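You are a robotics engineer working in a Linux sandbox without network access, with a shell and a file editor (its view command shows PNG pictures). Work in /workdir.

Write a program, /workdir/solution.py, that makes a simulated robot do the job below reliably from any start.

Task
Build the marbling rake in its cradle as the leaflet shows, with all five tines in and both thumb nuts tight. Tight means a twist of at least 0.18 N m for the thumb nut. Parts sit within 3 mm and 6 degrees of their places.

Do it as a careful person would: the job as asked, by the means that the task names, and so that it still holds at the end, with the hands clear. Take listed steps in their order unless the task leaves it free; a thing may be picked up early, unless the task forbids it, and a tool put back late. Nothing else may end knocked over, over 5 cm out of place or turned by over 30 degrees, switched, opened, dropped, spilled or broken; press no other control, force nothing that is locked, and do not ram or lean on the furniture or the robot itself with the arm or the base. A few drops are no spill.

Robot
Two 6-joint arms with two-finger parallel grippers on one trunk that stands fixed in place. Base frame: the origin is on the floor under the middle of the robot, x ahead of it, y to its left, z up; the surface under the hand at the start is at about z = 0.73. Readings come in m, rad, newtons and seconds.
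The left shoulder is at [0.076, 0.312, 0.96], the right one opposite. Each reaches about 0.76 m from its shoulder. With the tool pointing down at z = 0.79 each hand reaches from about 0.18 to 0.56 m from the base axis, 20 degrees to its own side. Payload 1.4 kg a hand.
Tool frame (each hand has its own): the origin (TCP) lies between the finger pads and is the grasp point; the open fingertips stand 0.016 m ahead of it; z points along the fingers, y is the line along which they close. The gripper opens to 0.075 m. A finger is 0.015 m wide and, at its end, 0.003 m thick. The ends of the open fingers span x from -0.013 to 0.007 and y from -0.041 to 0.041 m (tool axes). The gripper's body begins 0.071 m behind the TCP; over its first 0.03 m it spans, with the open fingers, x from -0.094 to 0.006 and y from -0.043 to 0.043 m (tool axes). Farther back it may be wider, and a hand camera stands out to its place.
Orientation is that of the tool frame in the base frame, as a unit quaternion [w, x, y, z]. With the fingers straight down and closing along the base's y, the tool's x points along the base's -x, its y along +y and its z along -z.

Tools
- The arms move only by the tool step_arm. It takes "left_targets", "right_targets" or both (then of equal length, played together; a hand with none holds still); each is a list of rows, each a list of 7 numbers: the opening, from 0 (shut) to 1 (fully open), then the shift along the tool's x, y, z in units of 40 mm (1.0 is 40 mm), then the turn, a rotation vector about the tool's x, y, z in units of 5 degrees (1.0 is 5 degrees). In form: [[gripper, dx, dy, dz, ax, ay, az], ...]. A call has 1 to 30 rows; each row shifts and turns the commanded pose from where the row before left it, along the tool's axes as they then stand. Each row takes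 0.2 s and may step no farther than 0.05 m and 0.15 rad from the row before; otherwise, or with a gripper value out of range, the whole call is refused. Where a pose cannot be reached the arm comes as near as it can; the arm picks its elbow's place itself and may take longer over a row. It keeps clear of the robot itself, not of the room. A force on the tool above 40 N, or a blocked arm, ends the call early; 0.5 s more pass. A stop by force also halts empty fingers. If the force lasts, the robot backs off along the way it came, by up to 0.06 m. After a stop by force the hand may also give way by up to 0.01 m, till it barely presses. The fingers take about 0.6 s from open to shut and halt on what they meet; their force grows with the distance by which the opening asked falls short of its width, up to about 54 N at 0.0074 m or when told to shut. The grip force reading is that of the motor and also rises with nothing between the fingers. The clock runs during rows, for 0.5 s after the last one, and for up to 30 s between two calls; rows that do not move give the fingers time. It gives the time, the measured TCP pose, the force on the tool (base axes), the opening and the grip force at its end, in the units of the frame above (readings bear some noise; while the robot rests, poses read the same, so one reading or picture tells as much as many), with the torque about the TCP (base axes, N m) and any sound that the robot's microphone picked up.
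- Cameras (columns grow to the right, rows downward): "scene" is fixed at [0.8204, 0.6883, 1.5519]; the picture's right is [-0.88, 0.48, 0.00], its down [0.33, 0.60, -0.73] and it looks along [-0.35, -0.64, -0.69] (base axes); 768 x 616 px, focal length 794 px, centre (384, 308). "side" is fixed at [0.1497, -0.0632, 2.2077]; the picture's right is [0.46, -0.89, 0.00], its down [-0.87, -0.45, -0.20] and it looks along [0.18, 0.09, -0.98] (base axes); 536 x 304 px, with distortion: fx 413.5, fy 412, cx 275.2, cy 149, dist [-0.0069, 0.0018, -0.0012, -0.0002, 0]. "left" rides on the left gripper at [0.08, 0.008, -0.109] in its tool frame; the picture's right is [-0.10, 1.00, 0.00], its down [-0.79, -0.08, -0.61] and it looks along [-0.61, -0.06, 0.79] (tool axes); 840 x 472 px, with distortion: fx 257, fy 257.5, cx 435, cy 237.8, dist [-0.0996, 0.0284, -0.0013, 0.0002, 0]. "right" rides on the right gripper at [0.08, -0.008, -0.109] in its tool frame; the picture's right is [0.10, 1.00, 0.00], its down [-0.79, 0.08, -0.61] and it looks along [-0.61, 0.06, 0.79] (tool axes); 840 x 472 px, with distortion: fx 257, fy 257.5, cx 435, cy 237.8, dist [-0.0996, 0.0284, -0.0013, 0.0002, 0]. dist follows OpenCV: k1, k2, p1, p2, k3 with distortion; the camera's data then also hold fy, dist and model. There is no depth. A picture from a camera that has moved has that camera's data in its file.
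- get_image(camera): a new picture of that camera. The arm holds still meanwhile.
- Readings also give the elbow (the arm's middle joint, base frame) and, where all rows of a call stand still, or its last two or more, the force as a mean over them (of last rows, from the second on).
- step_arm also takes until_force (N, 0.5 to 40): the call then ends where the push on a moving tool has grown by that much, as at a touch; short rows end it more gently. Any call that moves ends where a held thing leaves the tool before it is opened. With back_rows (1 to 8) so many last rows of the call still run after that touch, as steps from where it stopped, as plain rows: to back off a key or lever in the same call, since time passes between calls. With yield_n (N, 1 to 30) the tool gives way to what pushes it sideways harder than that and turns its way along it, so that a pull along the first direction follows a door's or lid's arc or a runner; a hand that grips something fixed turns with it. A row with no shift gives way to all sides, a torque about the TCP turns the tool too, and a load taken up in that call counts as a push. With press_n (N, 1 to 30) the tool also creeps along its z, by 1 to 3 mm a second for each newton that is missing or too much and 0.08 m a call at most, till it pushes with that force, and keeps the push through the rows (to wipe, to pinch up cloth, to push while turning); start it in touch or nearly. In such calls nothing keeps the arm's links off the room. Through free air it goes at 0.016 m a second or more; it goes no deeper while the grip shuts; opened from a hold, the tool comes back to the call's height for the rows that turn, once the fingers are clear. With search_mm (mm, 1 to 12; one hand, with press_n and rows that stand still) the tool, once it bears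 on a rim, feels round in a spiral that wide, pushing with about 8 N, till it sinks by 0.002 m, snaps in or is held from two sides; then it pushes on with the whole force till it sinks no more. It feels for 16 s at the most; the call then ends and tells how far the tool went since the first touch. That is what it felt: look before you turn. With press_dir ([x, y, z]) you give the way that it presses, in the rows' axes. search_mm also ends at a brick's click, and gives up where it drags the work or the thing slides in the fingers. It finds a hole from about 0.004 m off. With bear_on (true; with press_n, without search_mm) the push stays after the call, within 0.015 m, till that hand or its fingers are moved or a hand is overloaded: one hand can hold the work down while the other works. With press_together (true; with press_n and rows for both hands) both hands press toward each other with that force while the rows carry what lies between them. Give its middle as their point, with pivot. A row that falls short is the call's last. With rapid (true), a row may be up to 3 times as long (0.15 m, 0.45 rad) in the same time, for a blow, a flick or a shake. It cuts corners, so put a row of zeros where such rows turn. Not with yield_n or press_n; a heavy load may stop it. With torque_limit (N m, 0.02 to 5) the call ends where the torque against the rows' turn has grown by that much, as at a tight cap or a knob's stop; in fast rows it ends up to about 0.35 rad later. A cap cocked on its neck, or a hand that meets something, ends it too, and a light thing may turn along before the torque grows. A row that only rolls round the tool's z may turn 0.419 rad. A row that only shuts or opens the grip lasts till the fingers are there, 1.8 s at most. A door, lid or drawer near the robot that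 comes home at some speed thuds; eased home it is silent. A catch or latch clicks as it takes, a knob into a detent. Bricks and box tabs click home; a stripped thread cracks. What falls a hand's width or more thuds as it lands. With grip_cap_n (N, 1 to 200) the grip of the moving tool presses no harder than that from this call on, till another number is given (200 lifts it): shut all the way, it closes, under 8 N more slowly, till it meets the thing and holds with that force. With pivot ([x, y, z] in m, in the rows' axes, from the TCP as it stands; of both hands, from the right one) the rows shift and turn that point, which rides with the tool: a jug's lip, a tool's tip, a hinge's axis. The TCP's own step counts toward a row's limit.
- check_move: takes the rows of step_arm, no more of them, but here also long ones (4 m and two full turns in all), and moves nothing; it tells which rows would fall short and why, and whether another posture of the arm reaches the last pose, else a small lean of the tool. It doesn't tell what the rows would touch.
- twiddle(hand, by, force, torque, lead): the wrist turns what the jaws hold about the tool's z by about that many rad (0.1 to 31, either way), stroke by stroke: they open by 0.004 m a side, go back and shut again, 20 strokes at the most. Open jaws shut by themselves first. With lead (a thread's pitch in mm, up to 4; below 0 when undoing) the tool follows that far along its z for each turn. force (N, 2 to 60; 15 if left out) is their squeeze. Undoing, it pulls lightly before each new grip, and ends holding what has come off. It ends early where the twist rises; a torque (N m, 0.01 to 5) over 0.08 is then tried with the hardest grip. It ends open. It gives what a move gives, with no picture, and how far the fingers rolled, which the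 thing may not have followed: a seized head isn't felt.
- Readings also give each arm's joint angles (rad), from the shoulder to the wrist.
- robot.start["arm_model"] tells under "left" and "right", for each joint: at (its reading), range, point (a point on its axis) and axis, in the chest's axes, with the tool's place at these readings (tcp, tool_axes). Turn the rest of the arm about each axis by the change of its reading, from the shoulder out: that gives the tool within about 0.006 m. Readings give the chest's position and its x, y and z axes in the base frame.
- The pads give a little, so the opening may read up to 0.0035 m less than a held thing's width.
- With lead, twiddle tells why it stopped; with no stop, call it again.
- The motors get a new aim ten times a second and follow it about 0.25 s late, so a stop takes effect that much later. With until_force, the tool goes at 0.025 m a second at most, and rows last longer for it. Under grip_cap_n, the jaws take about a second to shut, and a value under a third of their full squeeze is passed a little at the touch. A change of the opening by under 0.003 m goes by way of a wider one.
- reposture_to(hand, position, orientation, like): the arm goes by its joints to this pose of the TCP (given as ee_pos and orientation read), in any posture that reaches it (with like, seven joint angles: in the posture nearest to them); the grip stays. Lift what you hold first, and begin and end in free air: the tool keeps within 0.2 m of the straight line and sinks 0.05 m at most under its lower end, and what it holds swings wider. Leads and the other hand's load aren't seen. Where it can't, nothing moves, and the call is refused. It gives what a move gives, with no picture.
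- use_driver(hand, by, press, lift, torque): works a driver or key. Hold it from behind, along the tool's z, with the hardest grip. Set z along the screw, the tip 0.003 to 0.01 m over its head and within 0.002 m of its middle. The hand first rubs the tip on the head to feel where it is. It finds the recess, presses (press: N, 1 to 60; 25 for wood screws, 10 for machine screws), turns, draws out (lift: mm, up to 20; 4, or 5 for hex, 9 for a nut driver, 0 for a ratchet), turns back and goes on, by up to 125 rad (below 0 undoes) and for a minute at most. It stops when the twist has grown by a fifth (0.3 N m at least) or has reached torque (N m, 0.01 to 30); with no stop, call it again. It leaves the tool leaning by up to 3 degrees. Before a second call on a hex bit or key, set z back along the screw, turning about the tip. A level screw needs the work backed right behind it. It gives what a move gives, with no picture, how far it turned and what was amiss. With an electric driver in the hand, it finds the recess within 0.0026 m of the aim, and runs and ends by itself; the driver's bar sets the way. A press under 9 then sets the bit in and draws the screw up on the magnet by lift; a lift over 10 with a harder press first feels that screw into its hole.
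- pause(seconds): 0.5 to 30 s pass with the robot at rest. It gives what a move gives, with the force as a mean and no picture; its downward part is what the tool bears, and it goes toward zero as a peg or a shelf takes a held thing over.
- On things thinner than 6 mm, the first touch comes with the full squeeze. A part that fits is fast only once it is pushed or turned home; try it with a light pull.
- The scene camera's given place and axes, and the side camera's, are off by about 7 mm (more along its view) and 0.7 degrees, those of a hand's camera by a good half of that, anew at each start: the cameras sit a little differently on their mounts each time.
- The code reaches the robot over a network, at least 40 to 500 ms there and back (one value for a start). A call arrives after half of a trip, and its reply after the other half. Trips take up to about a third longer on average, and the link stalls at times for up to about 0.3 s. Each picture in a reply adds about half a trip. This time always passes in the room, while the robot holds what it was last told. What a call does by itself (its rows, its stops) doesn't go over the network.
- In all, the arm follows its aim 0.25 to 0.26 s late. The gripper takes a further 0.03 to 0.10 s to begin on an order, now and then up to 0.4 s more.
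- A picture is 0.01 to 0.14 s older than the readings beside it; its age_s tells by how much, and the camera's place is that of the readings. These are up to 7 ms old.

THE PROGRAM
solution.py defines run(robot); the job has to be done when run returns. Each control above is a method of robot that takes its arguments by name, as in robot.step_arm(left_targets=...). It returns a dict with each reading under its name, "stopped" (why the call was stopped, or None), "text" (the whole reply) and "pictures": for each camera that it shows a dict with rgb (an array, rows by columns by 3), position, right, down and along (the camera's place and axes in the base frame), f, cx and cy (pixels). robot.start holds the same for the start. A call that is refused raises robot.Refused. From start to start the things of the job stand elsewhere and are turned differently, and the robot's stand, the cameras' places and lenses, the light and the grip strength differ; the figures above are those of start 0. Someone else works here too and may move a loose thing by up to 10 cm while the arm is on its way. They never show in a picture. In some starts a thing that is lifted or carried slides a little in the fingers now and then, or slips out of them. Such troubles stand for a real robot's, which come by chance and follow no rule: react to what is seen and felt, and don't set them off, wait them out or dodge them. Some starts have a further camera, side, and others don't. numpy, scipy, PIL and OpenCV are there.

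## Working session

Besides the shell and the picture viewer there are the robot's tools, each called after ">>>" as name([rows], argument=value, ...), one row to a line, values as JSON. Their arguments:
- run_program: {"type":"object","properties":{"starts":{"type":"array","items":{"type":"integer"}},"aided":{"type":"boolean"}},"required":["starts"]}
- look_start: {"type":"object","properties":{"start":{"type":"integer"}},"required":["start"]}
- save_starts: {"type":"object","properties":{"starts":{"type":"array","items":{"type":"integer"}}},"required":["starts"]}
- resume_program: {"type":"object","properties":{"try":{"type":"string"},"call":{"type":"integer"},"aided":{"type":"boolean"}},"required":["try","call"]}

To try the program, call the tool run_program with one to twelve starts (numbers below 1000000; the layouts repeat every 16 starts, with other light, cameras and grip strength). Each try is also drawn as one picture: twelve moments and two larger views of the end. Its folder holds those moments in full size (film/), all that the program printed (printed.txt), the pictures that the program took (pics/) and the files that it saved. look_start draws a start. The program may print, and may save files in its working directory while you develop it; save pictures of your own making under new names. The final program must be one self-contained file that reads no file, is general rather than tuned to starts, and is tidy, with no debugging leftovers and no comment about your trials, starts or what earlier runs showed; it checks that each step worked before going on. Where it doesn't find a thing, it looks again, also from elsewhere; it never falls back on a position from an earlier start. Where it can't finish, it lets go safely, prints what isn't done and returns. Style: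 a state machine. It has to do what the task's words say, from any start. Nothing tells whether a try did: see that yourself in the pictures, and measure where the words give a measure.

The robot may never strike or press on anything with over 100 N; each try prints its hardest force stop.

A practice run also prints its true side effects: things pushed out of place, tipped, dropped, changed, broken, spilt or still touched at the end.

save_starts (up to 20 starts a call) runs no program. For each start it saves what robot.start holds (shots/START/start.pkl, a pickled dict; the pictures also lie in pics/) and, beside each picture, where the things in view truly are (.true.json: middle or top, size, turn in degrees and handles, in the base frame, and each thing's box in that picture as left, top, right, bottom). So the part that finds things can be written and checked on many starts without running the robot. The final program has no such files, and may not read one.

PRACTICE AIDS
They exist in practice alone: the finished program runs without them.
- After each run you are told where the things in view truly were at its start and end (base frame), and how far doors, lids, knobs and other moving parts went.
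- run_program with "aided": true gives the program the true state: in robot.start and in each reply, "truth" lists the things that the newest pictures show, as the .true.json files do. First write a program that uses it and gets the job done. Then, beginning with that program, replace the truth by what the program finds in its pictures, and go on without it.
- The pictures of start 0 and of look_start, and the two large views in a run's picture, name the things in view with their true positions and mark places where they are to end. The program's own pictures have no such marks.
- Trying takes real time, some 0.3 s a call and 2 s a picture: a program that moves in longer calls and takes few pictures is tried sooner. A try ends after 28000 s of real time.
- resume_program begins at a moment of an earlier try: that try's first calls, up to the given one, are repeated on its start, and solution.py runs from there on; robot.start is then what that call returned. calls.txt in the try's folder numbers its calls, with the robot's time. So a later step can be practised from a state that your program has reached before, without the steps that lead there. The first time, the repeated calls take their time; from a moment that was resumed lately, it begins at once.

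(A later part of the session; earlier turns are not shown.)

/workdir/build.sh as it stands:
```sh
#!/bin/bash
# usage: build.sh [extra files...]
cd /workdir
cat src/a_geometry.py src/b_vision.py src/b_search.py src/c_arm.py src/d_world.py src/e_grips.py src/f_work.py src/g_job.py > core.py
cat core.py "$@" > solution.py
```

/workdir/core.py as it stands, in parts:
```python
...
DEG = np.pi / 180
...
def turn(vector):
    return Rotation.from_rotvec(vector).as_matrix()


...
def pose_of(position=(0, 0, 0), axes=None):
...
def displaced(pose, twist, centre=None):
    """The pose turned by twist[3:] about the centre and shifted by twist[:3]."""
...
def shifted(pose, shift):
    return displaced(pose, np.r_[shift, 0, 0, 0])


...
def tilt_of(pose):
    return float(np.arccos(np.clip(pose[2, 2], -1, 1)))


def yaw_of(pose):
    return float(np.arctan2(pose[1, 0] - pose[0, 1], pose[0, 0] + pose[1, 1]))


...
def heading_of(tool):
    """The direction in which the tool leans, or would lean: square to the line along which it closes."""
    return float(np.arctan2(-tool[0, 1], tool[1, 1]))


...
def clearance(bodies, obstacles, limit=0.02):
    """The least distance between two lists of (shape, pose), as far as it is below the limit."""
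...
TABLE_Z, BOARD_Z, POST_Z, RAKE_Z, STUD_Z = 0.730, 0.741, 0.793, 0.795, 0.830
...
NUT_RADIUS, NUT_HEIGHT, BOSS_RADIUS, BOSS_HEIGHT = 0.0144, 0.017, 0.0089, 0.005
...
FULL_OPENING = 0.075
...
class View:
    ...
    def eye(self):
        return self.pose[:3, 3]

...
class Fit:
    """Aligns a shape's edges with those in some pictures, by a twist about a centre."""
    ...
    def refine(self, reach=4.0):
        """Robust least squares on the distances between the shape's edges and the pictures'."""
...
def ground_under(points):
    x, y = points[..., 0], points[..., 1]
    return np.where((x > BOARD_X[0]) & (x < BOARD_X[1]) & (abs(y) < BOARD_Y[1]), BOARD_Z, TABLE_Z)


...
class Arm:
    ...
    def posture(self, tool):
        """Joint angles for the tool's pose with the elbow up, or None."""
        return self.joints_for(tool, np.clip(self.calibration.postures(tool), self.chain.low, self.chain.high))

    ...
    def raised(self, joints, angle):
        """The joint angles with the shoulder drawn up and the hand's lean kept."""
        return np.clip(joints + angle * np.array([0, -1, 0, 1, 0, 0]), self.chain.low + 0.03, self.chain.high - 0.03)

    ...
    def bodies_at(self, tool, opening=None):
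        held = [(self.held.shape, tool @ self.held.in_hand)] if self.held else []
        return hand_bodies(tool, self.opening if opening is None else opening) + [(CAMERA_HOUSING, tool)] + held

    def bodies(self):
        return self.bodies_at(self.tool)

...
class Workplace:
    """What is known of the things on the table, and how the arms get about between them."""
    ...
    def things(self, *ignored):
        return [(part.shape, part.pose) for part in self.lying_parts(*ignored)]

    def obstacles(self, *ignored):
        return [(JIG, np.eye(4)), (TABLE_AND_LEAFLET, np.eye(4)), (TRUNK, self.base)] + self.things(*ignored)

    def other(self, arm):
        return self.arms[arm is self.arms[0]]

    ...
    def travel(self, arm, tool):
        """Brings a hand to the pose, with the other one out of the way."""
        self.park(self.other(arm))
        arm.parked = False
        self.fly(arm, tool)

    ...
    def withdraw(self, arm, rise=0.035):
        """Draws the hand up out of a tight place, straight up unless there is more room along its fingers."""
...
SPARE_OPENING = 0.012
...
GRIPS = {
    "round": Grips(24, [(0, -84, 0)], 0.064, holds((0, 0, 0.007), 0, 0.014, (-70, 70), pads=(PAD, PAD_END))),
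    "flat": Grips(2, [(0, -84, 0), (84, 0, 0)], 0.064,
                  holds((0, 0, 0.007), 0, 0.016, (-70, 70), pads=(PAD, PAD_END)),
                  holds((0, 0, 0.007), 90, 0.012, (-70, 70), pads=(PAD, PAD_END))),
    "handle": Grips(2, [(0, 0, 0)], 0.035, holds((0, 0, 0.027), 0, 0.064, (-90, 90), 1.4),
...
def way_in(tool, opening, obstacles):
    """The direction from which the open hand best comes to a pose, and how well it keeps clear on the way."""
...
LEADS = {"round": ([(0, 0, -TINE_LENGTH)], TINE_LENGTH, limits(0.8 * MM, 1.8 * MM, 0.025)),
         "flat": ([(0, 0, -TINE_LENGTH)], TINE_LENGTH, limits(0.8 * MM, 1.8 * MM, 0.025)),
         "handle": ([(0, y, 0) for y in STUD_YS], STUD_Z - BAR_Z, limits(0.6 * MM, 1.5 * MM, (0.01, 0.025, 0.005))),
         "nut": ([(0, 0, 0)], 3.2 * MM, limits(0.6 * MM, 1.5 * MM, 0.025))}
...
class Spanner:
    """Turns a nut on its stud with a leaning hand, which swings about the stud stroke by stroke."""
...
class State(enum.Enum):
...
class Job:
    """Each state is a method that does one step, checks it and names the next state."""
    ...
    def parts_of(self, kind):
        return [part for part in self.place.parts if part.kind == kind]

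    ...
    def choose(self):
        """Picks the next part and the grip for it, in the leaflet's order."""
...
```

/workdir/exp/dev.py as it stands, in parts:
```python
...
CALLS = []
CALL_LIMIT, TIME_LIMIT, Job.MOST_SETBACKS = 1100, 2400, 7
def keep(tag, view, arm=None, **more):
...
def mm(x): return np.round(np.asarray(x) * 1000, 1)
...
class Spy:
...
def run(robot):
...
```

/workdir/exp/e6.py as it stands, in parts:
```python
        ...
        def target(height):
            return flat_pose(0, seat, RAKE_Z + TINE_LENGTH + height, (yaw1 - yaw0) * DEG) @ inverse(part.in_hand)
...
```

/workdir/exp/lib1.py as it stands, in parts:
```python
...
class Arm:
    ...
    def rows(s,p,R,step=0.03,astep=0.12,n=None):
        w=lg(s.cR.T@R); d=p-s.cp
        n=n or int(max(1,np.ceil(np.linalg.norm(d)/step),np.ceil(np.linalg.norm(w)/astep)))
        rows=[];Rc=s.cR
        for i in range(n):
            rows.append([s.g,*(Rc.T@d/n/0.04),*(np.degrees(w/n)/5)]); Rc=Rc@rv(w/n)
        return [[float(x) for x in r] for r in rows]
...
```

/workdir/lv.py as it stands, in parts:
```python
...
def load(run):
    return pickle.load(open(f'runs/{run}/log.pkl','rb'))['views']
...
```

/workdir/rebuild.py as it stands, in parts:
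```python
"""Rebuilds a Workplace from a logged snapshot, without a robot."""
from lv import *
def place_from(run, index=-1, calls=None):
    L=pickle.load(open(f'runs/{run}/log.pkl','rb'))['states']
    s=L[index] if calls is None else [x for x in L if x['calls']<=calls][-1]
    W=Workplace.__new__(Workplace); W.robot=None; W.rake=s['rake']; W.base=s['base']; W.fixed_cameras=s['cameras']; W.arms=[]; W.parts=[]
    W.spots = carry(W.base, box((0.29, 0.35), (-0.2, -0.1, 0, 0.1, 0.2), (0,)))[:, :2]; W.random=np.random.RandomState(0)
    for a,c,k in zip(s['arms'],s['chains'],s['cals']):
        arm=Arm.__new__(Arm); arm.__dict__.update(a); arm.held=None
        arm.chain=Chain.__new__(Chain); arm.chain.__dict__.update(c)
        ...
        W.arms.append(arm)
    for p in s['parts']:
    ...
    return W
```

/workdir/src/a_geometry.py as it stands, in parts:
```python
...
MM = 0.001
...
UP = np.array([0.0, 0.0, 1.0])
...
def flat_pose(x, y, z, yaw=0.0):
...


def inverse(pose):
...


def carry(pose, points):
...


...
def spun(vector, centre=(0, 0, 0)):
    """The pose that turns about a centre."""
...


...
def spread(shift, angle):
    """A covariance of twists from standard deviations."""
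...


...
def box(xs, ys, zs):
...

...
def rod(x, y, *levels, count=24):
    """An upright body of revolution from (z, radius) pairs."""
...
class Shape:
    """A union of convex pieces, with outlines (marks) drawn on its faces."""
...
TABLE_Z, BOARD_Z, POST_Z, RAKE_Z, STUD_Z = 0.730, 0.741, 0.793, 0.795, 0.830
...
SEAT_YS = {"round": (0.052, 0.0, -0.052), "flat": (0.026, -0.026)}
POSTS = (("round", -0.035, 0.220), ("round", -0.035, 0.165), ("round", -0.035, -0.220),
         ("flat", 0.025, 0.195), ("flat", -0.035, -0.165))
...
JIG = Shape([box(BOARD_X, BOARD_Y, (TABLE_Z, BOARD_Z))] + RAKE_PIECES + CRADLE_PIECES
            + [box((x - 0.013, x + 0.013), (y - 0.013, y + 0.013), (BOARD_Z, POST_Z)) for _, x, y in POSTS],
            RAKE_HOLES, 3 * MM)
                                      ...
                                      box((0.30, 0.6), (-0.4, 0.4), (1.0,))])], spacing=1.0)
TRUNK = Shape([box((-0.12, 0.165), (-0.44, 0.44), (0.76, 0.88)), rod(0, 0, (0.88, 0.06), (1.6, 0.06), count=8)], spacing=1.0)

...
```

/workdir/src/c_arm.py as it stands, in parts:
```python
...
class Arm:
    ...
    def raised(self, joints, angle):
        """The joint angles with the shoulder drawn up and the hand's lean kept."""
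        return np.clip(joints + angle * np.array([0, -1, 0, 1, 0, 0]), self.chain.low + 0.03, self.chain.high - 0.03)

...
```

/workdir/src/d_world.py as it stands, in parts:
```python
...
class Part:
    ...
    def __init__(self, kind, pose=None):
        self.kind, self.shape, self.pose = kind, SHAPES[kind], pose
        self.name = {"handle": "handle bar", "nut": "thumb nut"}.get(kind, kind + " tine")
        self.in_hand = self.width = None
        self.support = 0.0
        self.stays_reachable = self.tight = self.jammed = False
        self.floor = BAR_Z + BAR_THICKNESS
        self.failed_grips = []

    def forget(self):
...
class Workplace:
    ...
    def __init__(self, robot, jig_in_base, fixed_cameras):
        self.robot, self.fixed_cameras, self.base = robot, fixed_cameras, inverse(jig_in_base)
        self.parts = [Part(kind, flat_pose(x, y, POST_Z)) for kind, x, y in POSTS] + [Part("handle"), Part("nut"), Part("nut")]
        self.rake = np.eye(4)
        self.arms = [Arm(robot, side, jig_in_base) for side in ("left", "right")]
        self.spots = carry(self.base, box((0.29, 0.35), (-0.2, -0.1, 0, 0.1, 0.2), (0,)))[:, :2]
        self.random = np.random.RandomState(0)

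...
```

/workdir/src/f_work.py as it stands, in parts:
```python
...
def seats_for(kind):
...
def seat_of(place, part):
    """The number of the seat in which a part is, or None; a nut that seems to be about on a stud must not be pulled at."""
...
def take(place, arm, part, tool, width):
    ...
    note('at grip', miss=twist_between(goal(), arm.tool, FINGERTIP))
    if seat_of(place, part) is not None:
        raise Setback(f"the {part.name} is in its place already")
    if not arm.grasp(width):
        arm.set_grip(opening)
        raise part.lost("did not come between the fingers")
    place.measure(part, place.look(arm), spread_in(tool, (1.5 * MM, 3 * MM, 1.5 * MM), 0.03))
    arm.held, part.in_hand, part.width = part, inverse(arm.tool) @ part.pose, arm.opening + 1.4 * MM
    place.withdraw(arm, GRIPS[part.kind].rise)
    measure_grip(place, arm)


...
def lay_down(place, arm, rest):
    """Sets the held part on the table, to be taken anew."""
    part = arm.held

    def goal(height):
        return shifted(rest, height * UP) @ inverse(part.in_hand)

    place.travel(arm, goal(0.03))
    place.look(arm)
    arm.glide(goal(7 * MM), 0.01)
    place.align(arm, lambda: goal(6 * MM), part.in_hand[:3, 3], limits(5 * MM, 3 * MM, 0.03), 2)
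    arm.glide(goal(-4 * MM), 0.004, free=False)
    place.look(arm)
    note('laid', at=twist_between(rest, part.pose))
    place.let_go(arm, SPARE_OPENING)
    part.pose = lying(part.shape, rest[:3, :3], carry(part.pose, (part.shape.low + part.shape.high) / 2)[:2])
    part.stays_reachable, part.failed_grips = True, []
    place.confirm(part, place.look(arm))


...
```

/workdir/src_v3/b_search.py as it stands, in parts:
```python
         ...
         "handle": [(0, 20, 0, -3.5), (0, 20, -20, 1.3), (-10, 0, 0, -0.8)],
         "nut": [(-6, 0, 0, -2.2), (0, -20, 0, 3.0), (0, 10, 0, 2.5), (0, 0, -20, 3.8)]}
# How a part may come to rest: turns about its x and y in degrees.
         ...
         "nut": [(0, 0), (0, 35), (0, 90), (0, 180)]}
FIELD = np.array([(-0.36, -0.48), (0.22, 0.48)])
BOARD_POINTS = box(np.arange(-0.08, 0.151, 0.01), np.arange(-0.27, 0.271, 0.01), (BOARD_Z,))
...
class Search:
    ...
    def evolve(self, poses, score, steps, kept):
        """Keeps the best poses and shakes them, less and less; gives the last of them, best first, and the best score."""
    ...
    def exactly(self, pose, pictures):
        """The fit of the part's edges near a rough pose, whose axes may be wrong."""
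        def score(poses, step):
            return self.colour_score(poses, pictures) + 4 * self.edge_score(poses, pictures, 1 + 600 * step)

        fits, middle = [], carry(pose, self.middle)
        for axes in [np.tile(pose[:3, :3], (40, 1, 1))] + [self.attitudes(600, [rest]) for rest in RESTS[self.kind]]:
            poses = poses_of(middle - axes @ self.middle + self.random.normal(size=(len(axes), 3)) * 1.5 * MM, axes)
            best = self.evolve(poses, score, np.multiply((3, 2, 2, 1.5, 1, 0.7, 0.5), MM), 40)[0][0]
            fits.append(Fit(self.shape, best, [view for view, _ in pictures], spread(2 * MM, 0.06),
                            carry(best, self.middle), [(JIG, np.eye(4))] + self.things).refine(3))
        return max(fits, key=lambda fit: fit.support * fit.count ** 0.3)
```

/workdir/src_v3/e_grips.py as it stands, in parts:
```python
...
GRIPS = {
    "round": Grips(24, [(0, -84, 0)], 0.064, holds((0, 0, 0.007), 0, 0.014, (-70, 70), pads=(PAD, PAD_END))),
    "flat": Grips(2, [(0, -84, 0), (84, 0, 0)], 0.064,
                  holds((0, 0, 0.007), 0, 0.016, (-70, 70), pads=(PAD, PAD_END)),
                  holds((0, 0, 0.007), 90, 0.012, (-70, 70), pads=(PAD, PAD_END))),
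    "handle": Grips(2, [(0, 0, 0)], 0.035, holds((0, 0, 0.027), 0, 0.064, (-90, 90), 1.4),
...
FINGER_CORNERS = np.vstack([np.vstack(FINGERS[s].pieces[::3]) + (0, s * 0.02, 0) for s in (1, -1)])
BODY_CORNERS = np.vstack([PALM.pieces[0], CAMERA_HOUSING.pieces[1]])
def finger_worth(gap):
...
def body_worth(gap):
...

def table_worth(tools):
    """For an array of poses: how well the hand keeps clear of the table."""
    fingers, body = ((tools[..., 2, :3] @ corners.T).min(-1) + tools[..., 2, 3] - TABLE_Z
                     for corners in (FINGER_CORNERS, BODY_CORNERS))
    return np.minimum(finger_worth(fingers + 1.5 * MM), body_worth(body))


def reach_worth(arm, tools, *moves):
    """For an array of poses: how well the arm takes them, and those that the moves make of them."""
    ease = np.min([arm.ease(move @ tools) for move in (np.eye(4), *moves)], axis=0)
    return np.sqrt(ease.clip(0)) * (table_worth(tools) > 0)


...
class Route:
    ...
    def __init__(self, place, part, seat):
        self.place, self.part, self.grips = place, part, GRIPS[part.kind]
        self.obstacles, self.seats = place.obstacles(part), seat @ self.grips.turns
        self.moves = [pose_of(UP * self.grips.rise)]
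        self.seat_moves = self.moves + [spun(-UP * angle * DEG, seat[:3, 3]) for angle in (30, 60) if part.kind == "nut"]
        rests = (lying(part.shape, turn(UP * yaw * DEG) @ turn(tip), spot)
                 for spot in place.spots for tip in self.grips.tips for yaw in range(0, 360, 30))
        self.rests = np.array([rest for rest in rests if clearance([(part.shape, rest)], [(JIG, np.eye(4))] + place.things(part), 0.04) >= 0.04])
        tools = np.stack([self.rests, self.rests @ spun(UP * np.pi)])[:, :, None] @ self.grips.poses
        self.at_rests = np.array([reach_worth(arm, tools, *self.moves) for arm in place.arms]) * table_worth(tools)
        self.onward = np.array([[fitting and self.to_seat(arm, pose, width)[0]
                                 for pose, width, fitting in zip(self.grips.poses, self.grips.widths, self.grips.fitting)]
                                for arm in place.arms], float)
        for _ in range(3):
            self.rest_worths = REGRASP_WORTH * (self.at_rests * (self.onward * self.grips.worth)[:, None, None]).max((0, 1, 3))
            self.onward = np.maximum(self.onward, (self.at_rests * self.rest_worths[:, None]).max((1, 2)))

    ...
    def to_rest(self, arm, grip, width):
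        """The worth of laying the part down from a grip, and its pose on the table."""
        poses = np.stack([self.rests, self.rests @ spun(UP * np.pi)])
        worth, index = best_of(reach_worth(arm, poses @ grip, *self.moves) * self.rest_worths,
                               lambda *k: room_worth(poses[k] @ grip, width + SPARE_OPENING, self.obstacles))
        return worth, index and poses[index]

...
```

```bash
cd /workdir && cp -r src src_v4 && python - <<'E'
import re
def sub(f,a,b,n=1):
    s=open(f).read(); assert s.count(a)>=1,(f,a); assert n!=1 or s.count(a)==1,(f,a,s.count(a)); open(f,'w').write(s.replace(a,b))
sub('src/a_geometry.py','''TRUNK = Shape([box((-0.12, 0.165), (-0.44, 0.44), (0.76, 0.88)), rod(0, 0, (0.88, 0.06), (1.6, 0.06), count=8)], spacing=1.0)''',
'''# The robot's own body, in its base frame.
TRUNK_FRONT = 0.165
TRUNK = Shape([box((-0.12, TRUNK_FRONT), (-0.44, 0.44), (0.76, 0.88)), rod(0, 0, (0.88, 0.06), (1.6, 0.06), count=8)]
              + [box((-0.12, 0.135), (s * 0.2, s * 0.4), (0.88, 1.05)) for s in (1, -1)], spacing=1.0)''')
sub('src/c_arm.py','''        """The joint angles with the shoulder drawn up and the hand's lean kept."""
        return np.clip(joints + angle * np.array([0, -1, 0, 1, 0, 0]), self.chain.low + 0.03, self.chain.high - 0.03)''',
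'''        """The joint angles with the shoulder drawn up, a folded elbow opened a little and the hand's lean kept."""
        fold = np.clip(joints[2] - 1.8, 0, 0.7)
        return np.clip(joints + angle * np.array([0, -1, -fold, 1 + fold, 0, 0]), self.chain.low + 0.03, self.chain.high - 0.03)''')
sub('src/d_world.py','box((0.29, 0.35), (-0.2','box((0.30, 0.35, 0.40), (-0.2')
sub('rebuild.py','box((0.29, 0.35), (-0.2','box((0.30, 0.35, 0.40), (-0.2')
sub('src/d_world.py','self.failed_grips = []\n','self.failed_grips, self.laid_at = [], []\n')
sub('src/e_grips.py','''def table_worth(tools):
    """For an array of poses: how well the hand keeps clear of the table."""
    fingers, body = ((tools[..., 2, :3] @ corners.T).min(-1) + tools[..., 2, 3] - TABLE_Z
                     for corners in (FINGER_CORNERS, BODY_CORNERS))
    return np.minimum(finger_worth(fingers + 1.5 * MM), body_worth(body))
''','''def open_worth(arm, tools):
    """For an array of poses: how well the hand keeps clear of the table and the trunk."""
    def least(rows, corners):
        return (rows[..., :3] @ corners.T).min(-1) + rows[..., 3]

    heights, ahead = tools[..., 2, :], inverse(arm.calibration.base)[0] @ tools
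    body = np.minimum(least(heights, BODY_CORNERS) - TABLE_Z, least(ahead, BODY_CORNERS) - TRUNK_FRONT - 5 * MM)
    return np.minimum(finger_worth(least(heights, FINGER_CORNERS) - TABLE_Z + 1.5 * MM), body_worth(body))
''')
sub('src/e_grips.py','(table_worth(tools) > 0)','(open_worth(arm, tools) > 0)')
sub('src/e_grips.py','''np.array([reach_worth(arm, tools, *self.moves) for arm in place.arms]) * table_worth(tools)''',
 '''np.array([reach_worth(arm, tools, *self.moves) * open_worth(arm, tools) for arm in place.arms])
        self.at_rests *= np.array([0.8 ** sum(np.linalg.norm(rest[:2, 3] - spot) < 0.035 for spot in part.laid_at) for rest in self.rests])[:, None]''')
sub('src/e_grips.py','''        poses = np.stack([self.rests, self.rests @ spun(UP * np.pi)])
        worth''','''        poses = self.rests @ self.grips.turns[:, None]
        worth''')
sub('src/e_grips.py','(0, 0, 0.007), 0, 0.014','(0, 0, 0.008), 0, 0.014')
sub('src/e_grips.py','(0, 0, 0.007), 0, 0.016','(0, 0, 0.008), 0, 0.016')
sub('src/e_grips.py','(0, 0, 0.007), 90, 0.012','(0, 0, 0.008), 90, 0.012')
sub('src/f_work.py','''    part.stays_reachable, part.failed_grips = True, []
''','''    part.stays_reachable, part.failed_grips = True, []
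    part.laid_at.append(rest[:2, 3])
''')
sub('src/b_search.py','(0, -20, 0, 3.0), (0, 10, 0, 2.5), (0, 0, -20, 3.8)]','(-2, -20, 0, 2.2), (0, 10, 0, 2.5), (-7, 0, -20, 0.8)]')
sub('src/b_search.py','''        fits, middle = [], carry(pose, self.middle)
''','''        def fit_from(start, prior):
            return Fit(self.shape, start, [view for view, _ in pictures], prior, carry(start, self.middle),
                       [(JIG, np.eye(4))] + self.things).refine(3)

        fits, middle = [], carry(pose, self.middle)
        for hole in HOLES.get(self.kind, ()):
            if np.linalg.norm(carry(hole, self.middle) - middle) < 0.012 and (fit := fit_from(hole, spread(0.5 * MM, 0.003))).support > 0.7:
                return fit
''')
sub('src/b_search.py','''            best = self.evolve(poses, score, np.multiply((3, 2, 2, 1.5, 1, 0.7, 0.5), MM), 40)[0][0]
            fits.append(Fit(self.shape, best, [view for view, _ in pictures], spread(2 * MM, 0.06),
                            carry(best, self.middle), [(JIG, np.eye(4))] + self.things).refine(3))
''','''            best = self.evolve(poses, score, np.multiply((3, 2, 2, 1.5, 1, 0.7, 0.5), MM), 40)[0][0]
            fits.append(fit_from(best, spread(2 * MM, 0.06)))
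''')
sub('src/b_search.py','''FIELD = np''','''HOLES = {kind: [flat_pose(x, y, POST_Z) for owner, x, y in POSTS if owner == kind] + [flat_pose(0, y, RAKE_Z) for y in ys]
         for kind, ys in SEAT_YS.items()}
FIELD = np''')
sub('exp/dev.py','1100, 2400, 7','1150, 3300, 8')
E
./build.sh exp/dev.py; cat feas.py | head -50; python t24.py 2>&1 | tail -16
```

```text
from solution import *
import pickle,time,json,sys
def world(i,tines_in=True):
    s=pickle.load(open(f'shots/{i}/start.pkl','rb'))
    s['truth']=json.load(open(f'shots/{i}/pics/000_scene.true.json'))['things']
    R=type('R',(),{'start':s})
    W=Workplace.__new__(Workplace);W.robot=R;W.rake=np.eye(4)
    W.parts=[Part(kind, flat_pose(x, y, POST_Z)) for kind, x, y in POSTS]
    posts=[t for t in s['truth'] if t['name']=='round tine']
    ox=posts[0]['centre'][0]+.035;oy=max(t['centre'][1] for t in posts)-.22
    W.arms=[Arm(R,side,flat_pose(ox,oy,0)) for side in('left','right')]
    truth_parts(W,R)
    if tines_in:
      for kind in ('round','flat'):
        ts = sorted([p for p in W.parts if p.kind == kind], key=lambda p: -p.pose[1, 3])
        for tine, y in zip(ts, SEAT_YS[kind]): tine.pose=flat_pose(0,y,RAKE_Z)
    return W
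def detail(W,arm,tool,opening,part):
    q=arm.posture(shifted(tool,0.02*UP))
    if q is None: return None
    b=hand_bodies(tool,opening);o=W.obstacles(part)
    return arm.ease(tool),clearance(b[:2],o)*1e3,clearance(b[2:]+[(CAMERA_HOUSING,tool)],o)*1e3
8 calibrate dist 0.45 vis 0.28 own -0.00 all 1.36 
9 calibrate dist 0.24 vis 0.17 own 0.34 all 1.39 [-131.5    2.4  729.6] 1.45
10 look_at dist 0.30 vis 1.00 own 0.85 all 1.48 [-131.7    3.   730.5] 1.53
11 look_at dist 0.33 vis 1.00 own -0.05 all 1.32 [-129.    -0.9  731.8] 1.38
12 look_at dist 0.31 vis 1.00 own 0.77 all 1.38 [-128.5   -2.9  733.1] 1.42
13 look_at dist 0.40 vis 0.00 own 0.00 all 1.38 [-131.     3.8  730.5] 1.41
14 look_at dist 0.33 vis 0.00 own 0.00 all 1.38 [-130.6   -1.   730.3] 1.44
15 look_at dist 0.24 vis 0.00 own 0.00 all 1.38 [-131.5    2.6  730.1] 1.43
16 look_at dist 0.31 vis 1.00 own 0.63 all 1.41 [-131.7    1.2  729.5] 1.45
17 look_at dist 0.48 vis 1.00 own 0.18 all 1.39 [-130.8   -0.5  730.3] 1.46
18 look_at dist 0.42 vis 1.00 own 0.48 all 1.41 [-131.    -0.2  730.4] 1.47
19 look_at dist 0.44 vis 1.00 own 0.49 all 1.42 [-131.     1.2  729.6] 1.46
20 look_at dist 0.34 vis 0.00 own 0.00 all 1.42 [-132.     1.2  729.7] 1.46
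21 look_at dist 0.44 vis 0.43 own -0.06 all 1.40 [-129.9    0.2  729.8] 1.46
22 look_at dist 0.41 vis 1.00 own 0.44 all 1.40 [-131.2    0.8  729.7] 1.46
23 look_at dist 0.36 vis 1.00 own 0.59 all 1.42 [-131.6    0.9  729.5] 1.47
```

```bash
cd /workdir && python - <<'E'
import json,glob
for s in range(16):
    d=json.load(open(f'shots/{s}/pics/000_scene.true.json'))['things']
    r=[t for t in d if t['name']=='rake head'][0]['centre']
    print(s,r[:2],' | '.join(f"{t['name'][:3]} {round((t['centre'][0]-r[0])*1000)},{round((t['centre'][1]-r[1])*1000)},{round(t['centre'][2]*1000)} y{t['yaw']:.0f} t{t['tilt']}" for t in d if t['name'] in('handle bar','thumb nut')), '||', [(t['name'][:12],round((t['centre'][0]-r[0])*1000),round((t['centre'][1]-r[1])*1000)) for t in d if not any(w in t['name'] for w in('tine','rake','nut','handle'))])
E
```

```text
Traceback (most recent call last):
  File "<stdin>", line 4, in <module>
IndexError: list index out of range
```

```bash
cd /workdir && python - <<'E'
import json,glob
for s in range(16):
    d={}
    for f in glob.glob(f'shots/{s}/pics/*.true.json'):
        for t in json.load(open(f))['things']: d[(t['name'],tuple(t['centre']))]=t
    d=list(d.values())
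    p=max((t['centre'] for t in d if t['name']=='round tine'),key=lambda c:c[1]); r=[round(p[0]+.035,3),round(p[1]-.22,3)]
    print(s,r,' | '.join(f"{t['name'][:3]} {round((t['centre'][0]-r[0])*1000)},{round((t['centre'][1]-r[1])*1000)},{round(t['centre'][2]*1000)} y{t['yaw']:.0f} t{t['tilt']}" for t in d if t['name'] in('handle bar','thumb nut')), '||', [(t['name'][:12],round((t['centre'][0]-r[0])*1000),round((t['centre'][1]-r[1])*1000)) for t in d if not any(w in t['name'] for w in('tine','rake','nut','handle'))])
E
```

```text
0 [0.555, 0.0] han 153,154,765 y96 t0 | thu -85,301,738 y100 t0 | thu -45,-82,749 y-36 t0 || [('orange poure', 20, -540), ('purple poure', 10, 545)]
1 [0.505, 0.0] han 77,34,765 y75 t0 | thu -100,202,743 y62 t45 | thu 148,-55,749 y-38 t0 || [('purple poure', 10, 545), ('orange poure', 20, -540)]
2 [0.505, -0.05] han 110,0,765 y-90 t0 | thu -67,-69,749 y86 t0 | thu 32,37,749 y-120 t0 || [('purple poure', 10, 545)]
3 [0.555, 0.0] han 28,299,761 y-12 t13 | thu 52,74,749 y97 t0 | thu -76,21,749 y-142 t0 || [('purple poure', 10, 545)]
4 [0.505, 0.05] han 92,-265,765 y-84 t0 | thu -37,300,738 y-46 t0 | thu -60,123,749 y41 t0 || [('orange poure', 20, -540), ('purple poure', 10, 545)]
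5 [0.505, -0.15] han 99,-230,765 y99 t0 | thu 21,132,749 y50 t0 | thu -63,48,749 y135 t0 || [('purple poure', 10, 545)]
6 [0.555, 0.0] han 74,-126,765 y178 t0 | thu -84,187,749 y-21 t0 | thu -101,-8,741 y-82 t19 || [('purple poure', 10, 545)]
7 [0.505, -0.1] han 121,15,765 y-56 t0 | thu 101,268,749 y-171 t0 | thu -103,77,742 y98 t34 || [('purple poure', 10, 545)]
8 [0.555, 0.05] han -107,-77,754 y-92 t0 | thu -117,50,738 y118 t0 | thu -122,-209,738 y-137 t180 || []
9 [0.555, 0.0] han 108,-57,765 y-107 t0 | thu -114,51,738 y68 t0 | thu -81,-55,749 y-130 t0 || [('purple poure', 10, 545)]
10 [0.505, -0.1] han -133,82,761 y-49 t5 | thu 83,260,749 y-109 t0 | thu 110,-146,749 y60 t0 || [('purple poure', 10, 545)]
11 [0.555, 0.0] han 103,142,765 y-67 t0 | thu 157,-139,749 y-146 t0 | thu -44,-63,749 y-96 t0 || [('purple poure', 10, 545)]
12 [0.555, 0.0] han 83,-109,765 y-99 t0 | thu 62,137,749 y140 t0 | thu 0,-298,738 y-50 t0 || [('purple poure', 10, 545), ('orange poure', 20, -540)]
13 [0.505, -0.05] han -135,-38,761 y55 t6 | thu 57,152,749 y47 t0 | thu 22,-238,749 y120 t0 || [('purple poure', 10, 545), ('orange poure', 20, -540)]
14 [0.505, -0.05] han 133,-243,765 y67 t0 | thu -23,301,738 y-133 t0 | thu -129,-45,738 y89 t0 || [('purple poure', 10, 545)]
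15 [0.555, 0.0] han 122,17,765 y-116 t0 | thu -131,2,738 y-169 t0 | thu -30,6,749 y-178 t0 || [('purple poure', 10, 545)]
```

```bash
cd /workdir && cat > dry.py <<'E'
"""Planner dry run on real or synthetic layouts."""
from rebuild import *
import sys,time,copy
core.note=lambda *a,**k:None
def fresh(run):
    S=pickle.load(open(f'runs/{run}/log.pkl','rb'))['states']
    W=place_from(run,calls=[s for s in S if s['state']=='CHOOSE'][0]['calls'])
    return W
def synth(seed):
    r=np.random.RandomState(seed); W=fresh('024_start33')
    x=r.choice([.505,.555]); y=r.choice([-.15,-.1,-.05,0,0,.05,.1]) if x<.53 else r.choice([-.05,0,0,.05])
    shift=pose_of((-(x-.505),-y,0)); W.base=shift@W.base
    for a in W.arms: a.calibration.base=shift@a.calibration.base
    W.spots = carry(W.base, box((0.30, 0.35,0.40), (-0.2, -0.1, 0, 0.1, 0.2), (0,)))[:, :2]
    for p in W.parts[5:]: p.pose=None
    for p in W.parts[5:]:
        while True:
            pose=flat_pose(r.uniform(-.14,.155),r.uniform(-.3,.3),0,r.uniform(-np.pi,np.pi))
            if p.kind=='nut' and r.rand()<.06: pose=pose@pose_of((0,0,NUT_HEIGHT),turn([np.pi,0,0]))
            foot=carry(pose,box((-.008,.008),(-.008,.008) if p.kind=='nut' else (-.05,.05),(0,)))
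            g=ground_under(carry(pose,p.shape.skin)); 
            if g.max()>TABLE_Z and ground_under(foot).min()<BOARD_Z: continue
            pose[2,3]+=g.max()
            if clearance([(p.shape,shifted(pose,0.013*UP))],[(JIG,np.eye(4))]+W.things(),.02)>0.004 and clearance([(p.shape,pose)],W.things(),.02)>.008: break
        p.pose=pose
    return W,(x,y)
def noisy(r,s=1): return displaced(np.eye(4),np.r_[r.normal(size=3)*0.6*MM*s,r.normal(size=3)*0.012*s])
def dry(W,seed=0):
    r=np.random.RandomState(seed); out=[]
    class R: Refused=KeyError
    J=Job(R); J.place=W
    for a in W.arms:
        a.swing=(lambda a:lambda corners:setattr(a,'joints',corners[-1]))(a)
    try:
      for _ in range(30):
        if J.choose() is State.SCREW:
            for n in J.parts_of('nut'): n.pose=flat_pose(0,n.pose[1,3],0.825)
            s=[Spanner(W,n) for n in J.parts_of('nut')]; out.append('sweep'+str([round(x.sweep/DEG) for x in s])); return True,out
        num,tool=J.grip; p,a=J.part,J.arm; g=J.route.grips; J.to_table|=not g.fitting[num]
        a.opening=min(g.widths[num]+SPARE_OPENING,FULL_OPENING)
        worth,way=way_in(tool,a.opening,W.obstacles())
        W.travel(a,shifted(tool,0.036*way))
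        p.in_hand=inverse(tool)@p.pose@noisy(r,0.3 if p.kind in SEAT_YS else 1); p.width=g.widths[num]; a.held=p; a.opening=p.width-1.4*MM
        a.joints=a.posture(shifted(tool,g.rise*UP))
        st=J.carry()
        tag=p.kind[0]+a.side[0].upper()+('%.1f'%worth if worth<.6 else '')
        if st is State.FIT:
            W.travel(a,shifted(J.target,(LEADS[p.kind][1]+.016)*UP)@inverse(p.in_hand)); out.append(tag)
        else:
            W.travel(a,shifted(J.target,.03*UP)@inverse(p.in_hand)); out.append(tag+'>'); p.stays_reachable=True; p.laid_at.append(J.target[:2,3])
        p.pose=J.target.copy(); a.joints=a.posture(shifted(J.target@inverse(p.in_hand),.035*UP)); p.in_hand=a.held=None
      return False,out
    except Setback as e:
        return False,out+[str(e)]
if __name__=='__main__':
    for s in sys.argv[1:]:
        t=time.time()
        W,at=(fresh(s),'') if '_' in s else synth(int(s))
        desc=' '.join('%d,%d,%d'%(*mm(p.pose[:2,3]),yaw_of(p.pose)/DEG if p.kind=='handle' else tilt_of(p.pose)/DEG) for p in W.parts[5:])
        ok,out=dry(W); print(s,'OK ' if ok else 'BAD',*at,desc,'|',*out,'%.0fs'%(time.time()-t),flush=True)
E
export OMP_NUM_THREADS=1 OPENBLAS_NUM_THREADS=1; (python dry.py 024_start{32,34,38,40,47,39} > v/d1.txt 2>&1 &  python dry.py 024_start{33,35,37,43,44,45} > v/d2.txt 2>&1; wait); cat v/d1.txt v/d2.txt
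```

```text
024_start32 OK  153,154,5 -45,-82,0 -85,301,2 | rL rL rR fL fR hL0.3 nL nR sweep[110, 110] 32s
024_start34 OK  110,0,179 -67,-68,0 31,35,4 | nL0.0> rL rL rR fL fR hR nL nR sweep[110, 110] 39s
024_start38 OK  74,-125,-92 -83,187,0 -97,-7,21 | rL rL rR fL fR hR> hL nL nR sweep[100, 110] 37s
024_start40 OK  -107,-77,178 -117,49,0 -121,-209,178 | rL rL rR fL fR hL nL nR0.4> nR sweep[110, 100] 64s
024_start47 OK  121,16,154 -30,5,1 -131,2,2 | rL rL rR fL fR hR0.4> hR nL nR sweep[110, 110] 32s
024_start39 OK  121,15,-145 -99,74,34 101,269,0 | rR rR rR fL fR hR0.4> hR nL nR sweep[110, 110] 28s
024_start33 OK  77,33,-14 147,-55,0 -94,202,45 | rL rL rR fL fR hL nR nR sweep[110, 110] 27s
024_start35 OK  28,294,-102 -76,20,0 52,74,0 | nL0.6> rL rL rR fL fR hL nL nR sweep[110, 100] 39s
024_start37 OK  99,-226,-171 -63,47,0 21,132,1 | rR rR rR fR fR hR nL nR sweep[110, 110] 33s
024_start43 OK  103,142,-156 -44,-62,0 157,-139,0 | rL rL rR fL fR hL> hR nL nR0.5 sweep[90, 110] 39s
024_start44 OK  83,-110,-8 62,137,3 0,-298,1 | rL rL rR fL fR hR nL nR sweep[90, 110] 33s
024_start45 OK  -132,-38,-35 56,152,2 17,-241,21 | rL rL rR fL fR hR nL nR sweep[110, 110] 24s
```

```bash
cd /workdir && export OMP_NUM_THREADS=1 OPENBLAS_NUM_THREADS=1; (timeout 560 python dry.py $(seq 0 17) > v/d1.txt 2>&1 &  timeout 560 python dry.py $(seq 100 117) > v/d2.txt 2>&1; wait); cat v/d1.txt v/d2.txt
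```

```text
0 OK  0.505 0.05 -123,-136,-8 99,-12,0 18,155,0 | rL rL rR fL fR hL nL nL sweep[110, 110] 31s
1 OK  0.555 0.05 -77,-140,-3 -124,44,0 66,-238,0 | rL rL rR fL fR hL nL nR sweep[110, 100] 32s
2 OK  0.505 0.05 101,109,0 33,131,0 26,-166,0 | rL rL rR fL fR hL nL nR sweep[110, 110] 29s
3 OK  0.505 -0.15 68,-125,3 123,237,0 -124,-35,0 | rR rR rR fR fR hR nL nR sweep[110, 110] 24s
4 OK  0.505 0.1 65,-170,171 -138,-148,0 142,-38,0 | rL rL rL fL fL hL nL nL sweep[110, 110] 26s
5 OK  0.555 0.0 116,-176,150 37,-140,0 66,167,0 | rL rL rR fL fR hR nL nR sweep[110, 110] 29s
6 OK  0.505 -0.1 19,-225,164 -64,102,0 136,-88,0 | rR rR rR fL fR hR nL nR sweep[110, 110] 20s
7 OK  0.555 -0.05 90,-37,80 148,23,0 -60,0,0 | rL rL rR fL fR hR nR nR0.2> nL sweep[100, 110] 72s
8 OK  0.555 -0.05 70,71,-26 -120,289,0 -119,-165,0 | rL rL rR fL fR hL> hR nL nR sweep[100, 110] 31s
9 OK  0.505 0.0 124,100,17 67,-68,0 -2,264,0 | rL rL rR fL fR hL nL nR sweep[110, 110] 26s
10 OK  0.555 0.0 84,-198,-148 99,67,0 130,128,0 | rL rL rR fL fR hR nL0.5 nL> nR sweep[110, 110] 76s
11 OK  0.555 0.05 75,-234,141 -105,-110,0 101,-93,0 | rL rL rR fL fR hR nL nR> nL sweep[100, 110] 75s
12 OK  0.555 0.05 78,-142,12 -135,251,180 142,-217,0 | rL rL rR fL fR hR nR nL0.3> nL sweep[110, 100] 74s
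100 OK  0.505 -0.15 103,-218,27 122,-174,0 101,-98,0 | rR rR rR fR fR hR nR nR sweep[110, 110] 29s
101 OK  0.555 0.05 76,25,148 98,-58,0 132,-241,0 | nL0.3> rL rL rR fL fR hL nL nR sweep[110, 100] 35s
102 OK  0.505 0.0 59,-219,11 86,-119,0 148,22,0 | rL rL rR fL fR hR nR nL0.5 sweep[110, 110] 33s
103 OK  0.555 0.0 34,-230,-40 -122,50,0 -132,162,0 | rL rL rR fL fR hR nL nR sweep[110, 110] 28s
104 OK  0.555 0.0 102,-35,-94 -16,258,0 87,261,0 | rL rL rR fL fR hR nL nL sweep[110, 110] 37s
105 OK  0.505 0.05 103,-205,57 -112,269,0 45,162,0 | rL rL rR fL fR hR nL nL sweep[110, 110] 22s
106 OK  0.505 -0.05 111,143,170 -77,168,180 86,-9,0 | rL rL rR fL fR hL nR nL> nL sweep[110, 110] 35s
107 OK  0.505 -0.15 93,191,-132 133,-246,0 -63,297,0 | rR rR rR fR fR hL> hR nL nR sweep[110, 110] 30s
108 OK  0.555 0.05 -44,-26,145 -81,84,0 15,-295,0 | rL rL rR fL fR hR nL nR sweep[110, 100] 31s
109 BAD 0.505 0.05 -122,-120,178 131,-28,0 25,-24,0 | rL rL rR fL fR hL nR0.5 the thumb nut lies where no hand can take it 131s
110 BAD 0.505 0.0 60,109,163 112,-5,0 -66,-60,0 | rL rL rR fL fR the left arm finds no free way 17s
111 OK  0.505 0.0 100,-47,-170 26,-135,0 41,-9,0 | nR> rL rL rR fL fR hR nL nR sweep[110, 110] 35s
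112 OK  0.505 0.0 89,199,-160 -138,142,0 21,-202,180 | rL rL rR fL fR hL nL nR> nL sweep[110, 110] 54s
```

```bash
cd /workdir && cat > t28.py <<'E'
from dry import *
_fly=Workplace.fly
def fly(self,arm,tool,room=0.012):
    try: _fly(self,arm,tool,room)
    except Setback:
        joints=arm.posture(tool); obstacles=self.obstacles()+self.other(arm).bodies()
        print('from',arm.joints,mm(arm.tool[:3,3]),'to',joints,mm(tool[:3,3]),heading_of(tool)/DEG,tool[:3,2],'held',arm.held and arm.held.kind)
        for lift in (0,.07,.14,.24,.36,.5):
            corners=[arm.joints,*(arm.raised(e,lift) for e in (arm.joints,joints) if lift),joints]
            print(lift,[[int(1000*clearance(arm.bodies_at(arm.calibration.tool(h)),obstacles,.012)) for h in np.linspace(a,b,12)] for a,b in zip(corners,corners[1:])])
        raise
Workplace.fly=fly
print(dry(synth(110)[0]))
E
python t28.py
```

```text
from [0.37 0.89 1.21 0.55 1.6  0.13] [ 57.3 110.4 815.8] to [0.63 0.85 0.99 0.87 1.79 0.64] [ -3.3   1.2 886.3] -0.1103611487590317 [ 0.43 -0.02 -0.9 ] held handle
0 [[3, 2, 0, -2, 4, 1, 3, 10, 4, 2, 9, 12]]
0.07 [[3, 3, 2, 2, 1, 1, 0, 0, 0, 3, 6, 6], [6, 5, 8, 12, 12, 11, 12, 12, 12, 12, 12, 12], [12, 12, 12, 12, 12, 12, 12, 12, 12, 12, 12, 12]]
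0.14 [[3, 2, 1, 0, 0, 6, 5, 3, 9, 12, 12, 12], [12, 12, 12, 12, 12, 12, 12, 12, 12, 12, 12, 12], [12, 12, 12, 12, 12, 12, 12, 12, 12, 12, 12, 12]]
0.24 [[3, 2, 0, 6, 4, 12, 12, 12, 12, 12, 12, 12], [12, 12, 12, 12, 12, 12, 12, 12, 12, 12, 12, 12], [12, 12, 12, 12, 12, 12, 12, 12, 12, 12, 12, 12]]
0.36 [[3, 1, 6, 7, 12, 12, 12, 12, 12, 12, 12, 12], [12, 12, 12, 12, 12, 12, 12, 12, 12, 12, 12, 12], [12, 12, 12, 12, 12, 12, 12, 12, 12, 12, 12, 12]]
0.5 [[3, 0, 4, 12, 12, 12, 12, 12, 12, 12, 12, 12], [12, 12, 12, 12, 12, 12, 12, 12, 12, 12, 12, 12], [12, 12, 12, 12, 12, 12, 12, 12, 12, 12, 12, 12]]
(False, ['rL', 'rL', 'rR', 'fL', 'fR', 'the left arm finds no free way'])
```

```bash
cd /workdir && grep -h "STOP" runs/0*/dev.txt | grep -v "torque" | sed 's/[0-9.]\+/N/g' | sort | uniq -c | sort -rn | cut -c1-260 | head; cat exp/resume.py | head -40
```

```text
     28    STOP step_arm stopped in row N (right hand): the held thing left the tool; the commanded pose is now the measured one
      8    STOP step_arm stopped in row N (right hand): the force on the tool passed its limit at N N (the readings are from after the stop); the commanded pose is now the measured one
      1 -N:N N:N N:-N N:-N N:-N N:-N N:-N -N:N -N:N -N:N -N:N -N:N -N:N -N:N -N:N    STOP step_arm stopped in row N (left hand): the held thing left the tool; the commanded pose is now the measured one
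      1 -N:N N:-N N:-N N:-N N:-N N:-N    STOP step_arm stopped in row N (right hand): the force on the tool passed its limit at N N (the readings are from after the stop); the commanded pose is now the measured one
      1 -N:N -N:N N:-N N:-N N:-N N:-N N:-N N:-N -N:N -N:N N:-N N:-N N:-N N:-N N:-N    STOP step_arm stopped in row N (right hand): the force on the tool passed its limit at N N (the readings are from after the stop); the commanded pose is now the measured one
      1    STOP step_arm stopped in row N (right hand): the arm was blocked (forearm on something outside); the commanded pose is now the measured one
      1    STOP step_arm stopped in row N (left hand): the held thing left the tool; the commanded pose is now the measured one

import base64, zlib
def restore(robot):
    best = None
    for name, blob in CHECKPOINTS.items():
        d = pickle.loads(zlib.decompress(base64.b64decode(blob)))
        miss = sum(abs(np.array(a['reply'][a['side'] + '_joint angles']) - robot.start[a['side'] + '_joint angles']).sum() for a in d['arms'])
        if best is None or miss < best[0]: best = (miss, name, d)
    miss, name, d = best
    print('restored', name, miss)
    W = Workplace.__new__(Workplace)
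    W.robot, W.rake, W.arms, W.fixed_cameras, W.base = robot, d['rake'], [], d['cameras'], d['base']
    W.spots = carry(W.base, box((0.29, 0.35), (-0.2, -0.1, 0, 0.1, 0.2), (0,)))[:, :2]
    W.random = np.random.RandomState(1)
    W.parts = []
    for p in d['parts']:
        W.parts.append(Part(p['kind'])); W.parts[-1].__dict__.update(p)
    held = [p for p in W.parts if p.in_hand is not None]
    for a, c, k in zip(d['arms'], d['chains'], d['cals']):
        arm = Arm.__new__(Arm); arm.calibrated = True; arm.__dict__.update(a); arm.robot = robot; arm.held = held[0] if held and not arm.parked else None
        arm.chain = Chain.__new__(Chain); arm.chain.__dict__.update(c)
        arm.calibration = Calibration.__new__(Calibration); arm.calibration.__dict__.update(k); arm.calibration.chain = arm.chain
        W.arms.append(arm)
    CALLS.extend(['x'] * d['calls'])
    job = Job(robot); job.place = W
    return job, State[d['state']]
def main(robot):
    job, state = restore(robot)
    job.run(state)
```

```bash
cd /workdir && grep -c "left the tool" runs/0*/dev.txt | grep -v ":0"; grep -n -B6 -A25 "left the tool" runs/014_start23/dev.txt | cut -c1-180 | head -70
```

```text
runs/014_start23/dev.txt:2
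runs/022_start0/dev.txt:2
runs/022_start23/dev.txt:36
runs/022_start26/dev.txt:14
runs/022_start4/dev.txt:2
runs/022_start8/dev.txt:2
runs/022_start9/dev.txt:2
190-83 r take c199 0.81  [ 0.4 -0.3  0.3] 
191-     measure handle 0.91/369 [-0.   0.2 -0.   0.7 -0.3 -0.8] z 741.5
192-84 r measure_grip c201 0.84  [ 0.   0.4 -1.4] held 0.90/368  [-0.   0.   0.  -0.1  1.4  0.1]
193-== CARRY handle bar c201 t462
194-   carry seat=0.0 rest=0.6
195-== LAY_DOWN handle bar c201 t462
196:   STOP step_arm stopped in row 8 (right hand): the held thing left the tool; the commanded pose is now the measured one
197:Setback: the right arm was stopped: stopped in row 8 (right hand): the held thing left the tool; the commanded pose is now the measured one
198-== RECOVER handle bar c202 t466
199-Setback: the right arm cannot reach along a line
200-== RECOVER handle bar c204 t468
201-Setback: the right arm cannot reach along a line
202-== RECOVER handle bar c205 t468
203-Setback: the right arm cannot reach along a line
204-== RECOVER handle bar c206 t469
205-Setback: the right arm cannot reach along a line
206-== RECOVER handle bar c207 t470
207-Setback: the right arm cannot reach along a line
208-== RECOVER handle bar c208 t472
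209-Setback: the right arm cannot reach along a line
210-== RECOVER handle bar c209 t472
211-Setback: the right arm cannot reach along a line
212-== RECOVER handle bar c210 t473
213-Setback: the right arm cannot reach along a line
214-== RECOVER handle bar c211 t473
215-Setback: the right arm cannot reach along a line
216-== RECOVER handle bar c212 t474
217-Setback: the right arm cannot reach along a line
218-== RECOVER handle bar c213 t475
219-Setback: the right arm cannot reach along a line
220-== RECOVER handle bar c214 t476
221-Setback: the right arm cannot reach along a line
222-== RECOVER handle bar c215 t477
```

```bash
cd /workdir && python - <<'E'
def sub(f,a,b):
    s=open(f).read(); assert s.count(a)==1,(f,a,s.count(a)); open(f,'w').write(s.replace(a,b))
sub('src/f_work.py','place.withdraw(arm, GRIPS[part.kind].rise)','place.withdraw(arm, 0.035 if part.kind == "nut" else 0.064)')
E
cat > exp/drop.py <<'E'

# ---- dev only: opens the fingers in mid-carry, to practise the recovery
CALL_LIMIT, TIME_LIMIT, Job.MOST_SETBACKS = 520, 1900, 12
SAB = dict(armed=False)
_getattr = Spy.__getattr__
def _getattr2(self, name):
    g = _getattr(self, name)
    if name != 'step_arm' or not SAB['armed']: return g
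    def h(**kw):
        SAB['armed'] = False
        key = [k for k in kw if k.endswith('targets')][0]
        rows = kw[key]; k = SAB['random'].randint(1, len(rows) + 1)
        r = g(**{key: rows[:k]})
        w = min(1.0, r[key.split('_')[0] + '_width'] / 0.075 + 0.15)
        g(**{key: [[w, 0, 0, 0, 0, 0, 0]] * 4})
        r = dict(g(**{key: [[0, 0, 0, 0, 0, 0, 0]] * 2}))
        print('   DROPPED at row', k, 'of', len(rows), r[key.split('_')[0] + '_ee_pos'])
        r['stopped'] = 'dropped on purpose'
        return r
    return h
Spy.__getattr__ = _getattr2
class DropJob(Job):
    def open_steps(self):
        while self.todo:
            part, seat = self.todo[0]
            if seat_of(self.place, part) is None: return [(part, seat)]
            print('   REFITTED', part.kind); self.todo.pop(0)
        raise RuntimeError('dev limit: all done')
    def nut_to_move(self): return None
    def seek(self):
        state = Job.seek(self)
        if not hasattr(self, 'todo'):
            r = SAB['random']; P = self.place.parts
            pairs = lambda ks, kind: [(P[k], s) for k, s in zip(ks, seats_for(kind))]
            tines = [pairs((0, 1, 2), 'round')[r.randint(3)], pairs((3, 4), 'flat')[r.randint(2)]][::r.choice((1, -1))]
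            nut = P[6 + r.randint(2)]
            self.todo = tines + [(nut, seats_for('nut')[int(nut.pose[1, 3] < 0)]), (P[5], seats_for('handle')[0])]
            if r.rand() < 0.4: self.todo = self.todo[:2] + self.todo[:1:-1]
            self.dropped = []
        return state
    def carry(self):
        state = Job.carry(self)
        if self.part not in self.dropped:
            self.dropped.append(self.part); SAB['armed'] = True
        elif self.part.kind == 'handle' and state is State.FIT:
            raise RuntimeError('dev limit: handle in hand again')
        return state
def main(robot):
    SAB['random'] = np.random.RandomState(int(abs(np.sum(robot.start['pictures']['scene']['rgb'][::7, ::7].astype(int)))) % 100000)
    DropJob(robot).run()
E
./build.sh exp/dev.py exp/drop.py; python -c "import solution"
```

```text
(no output)
```

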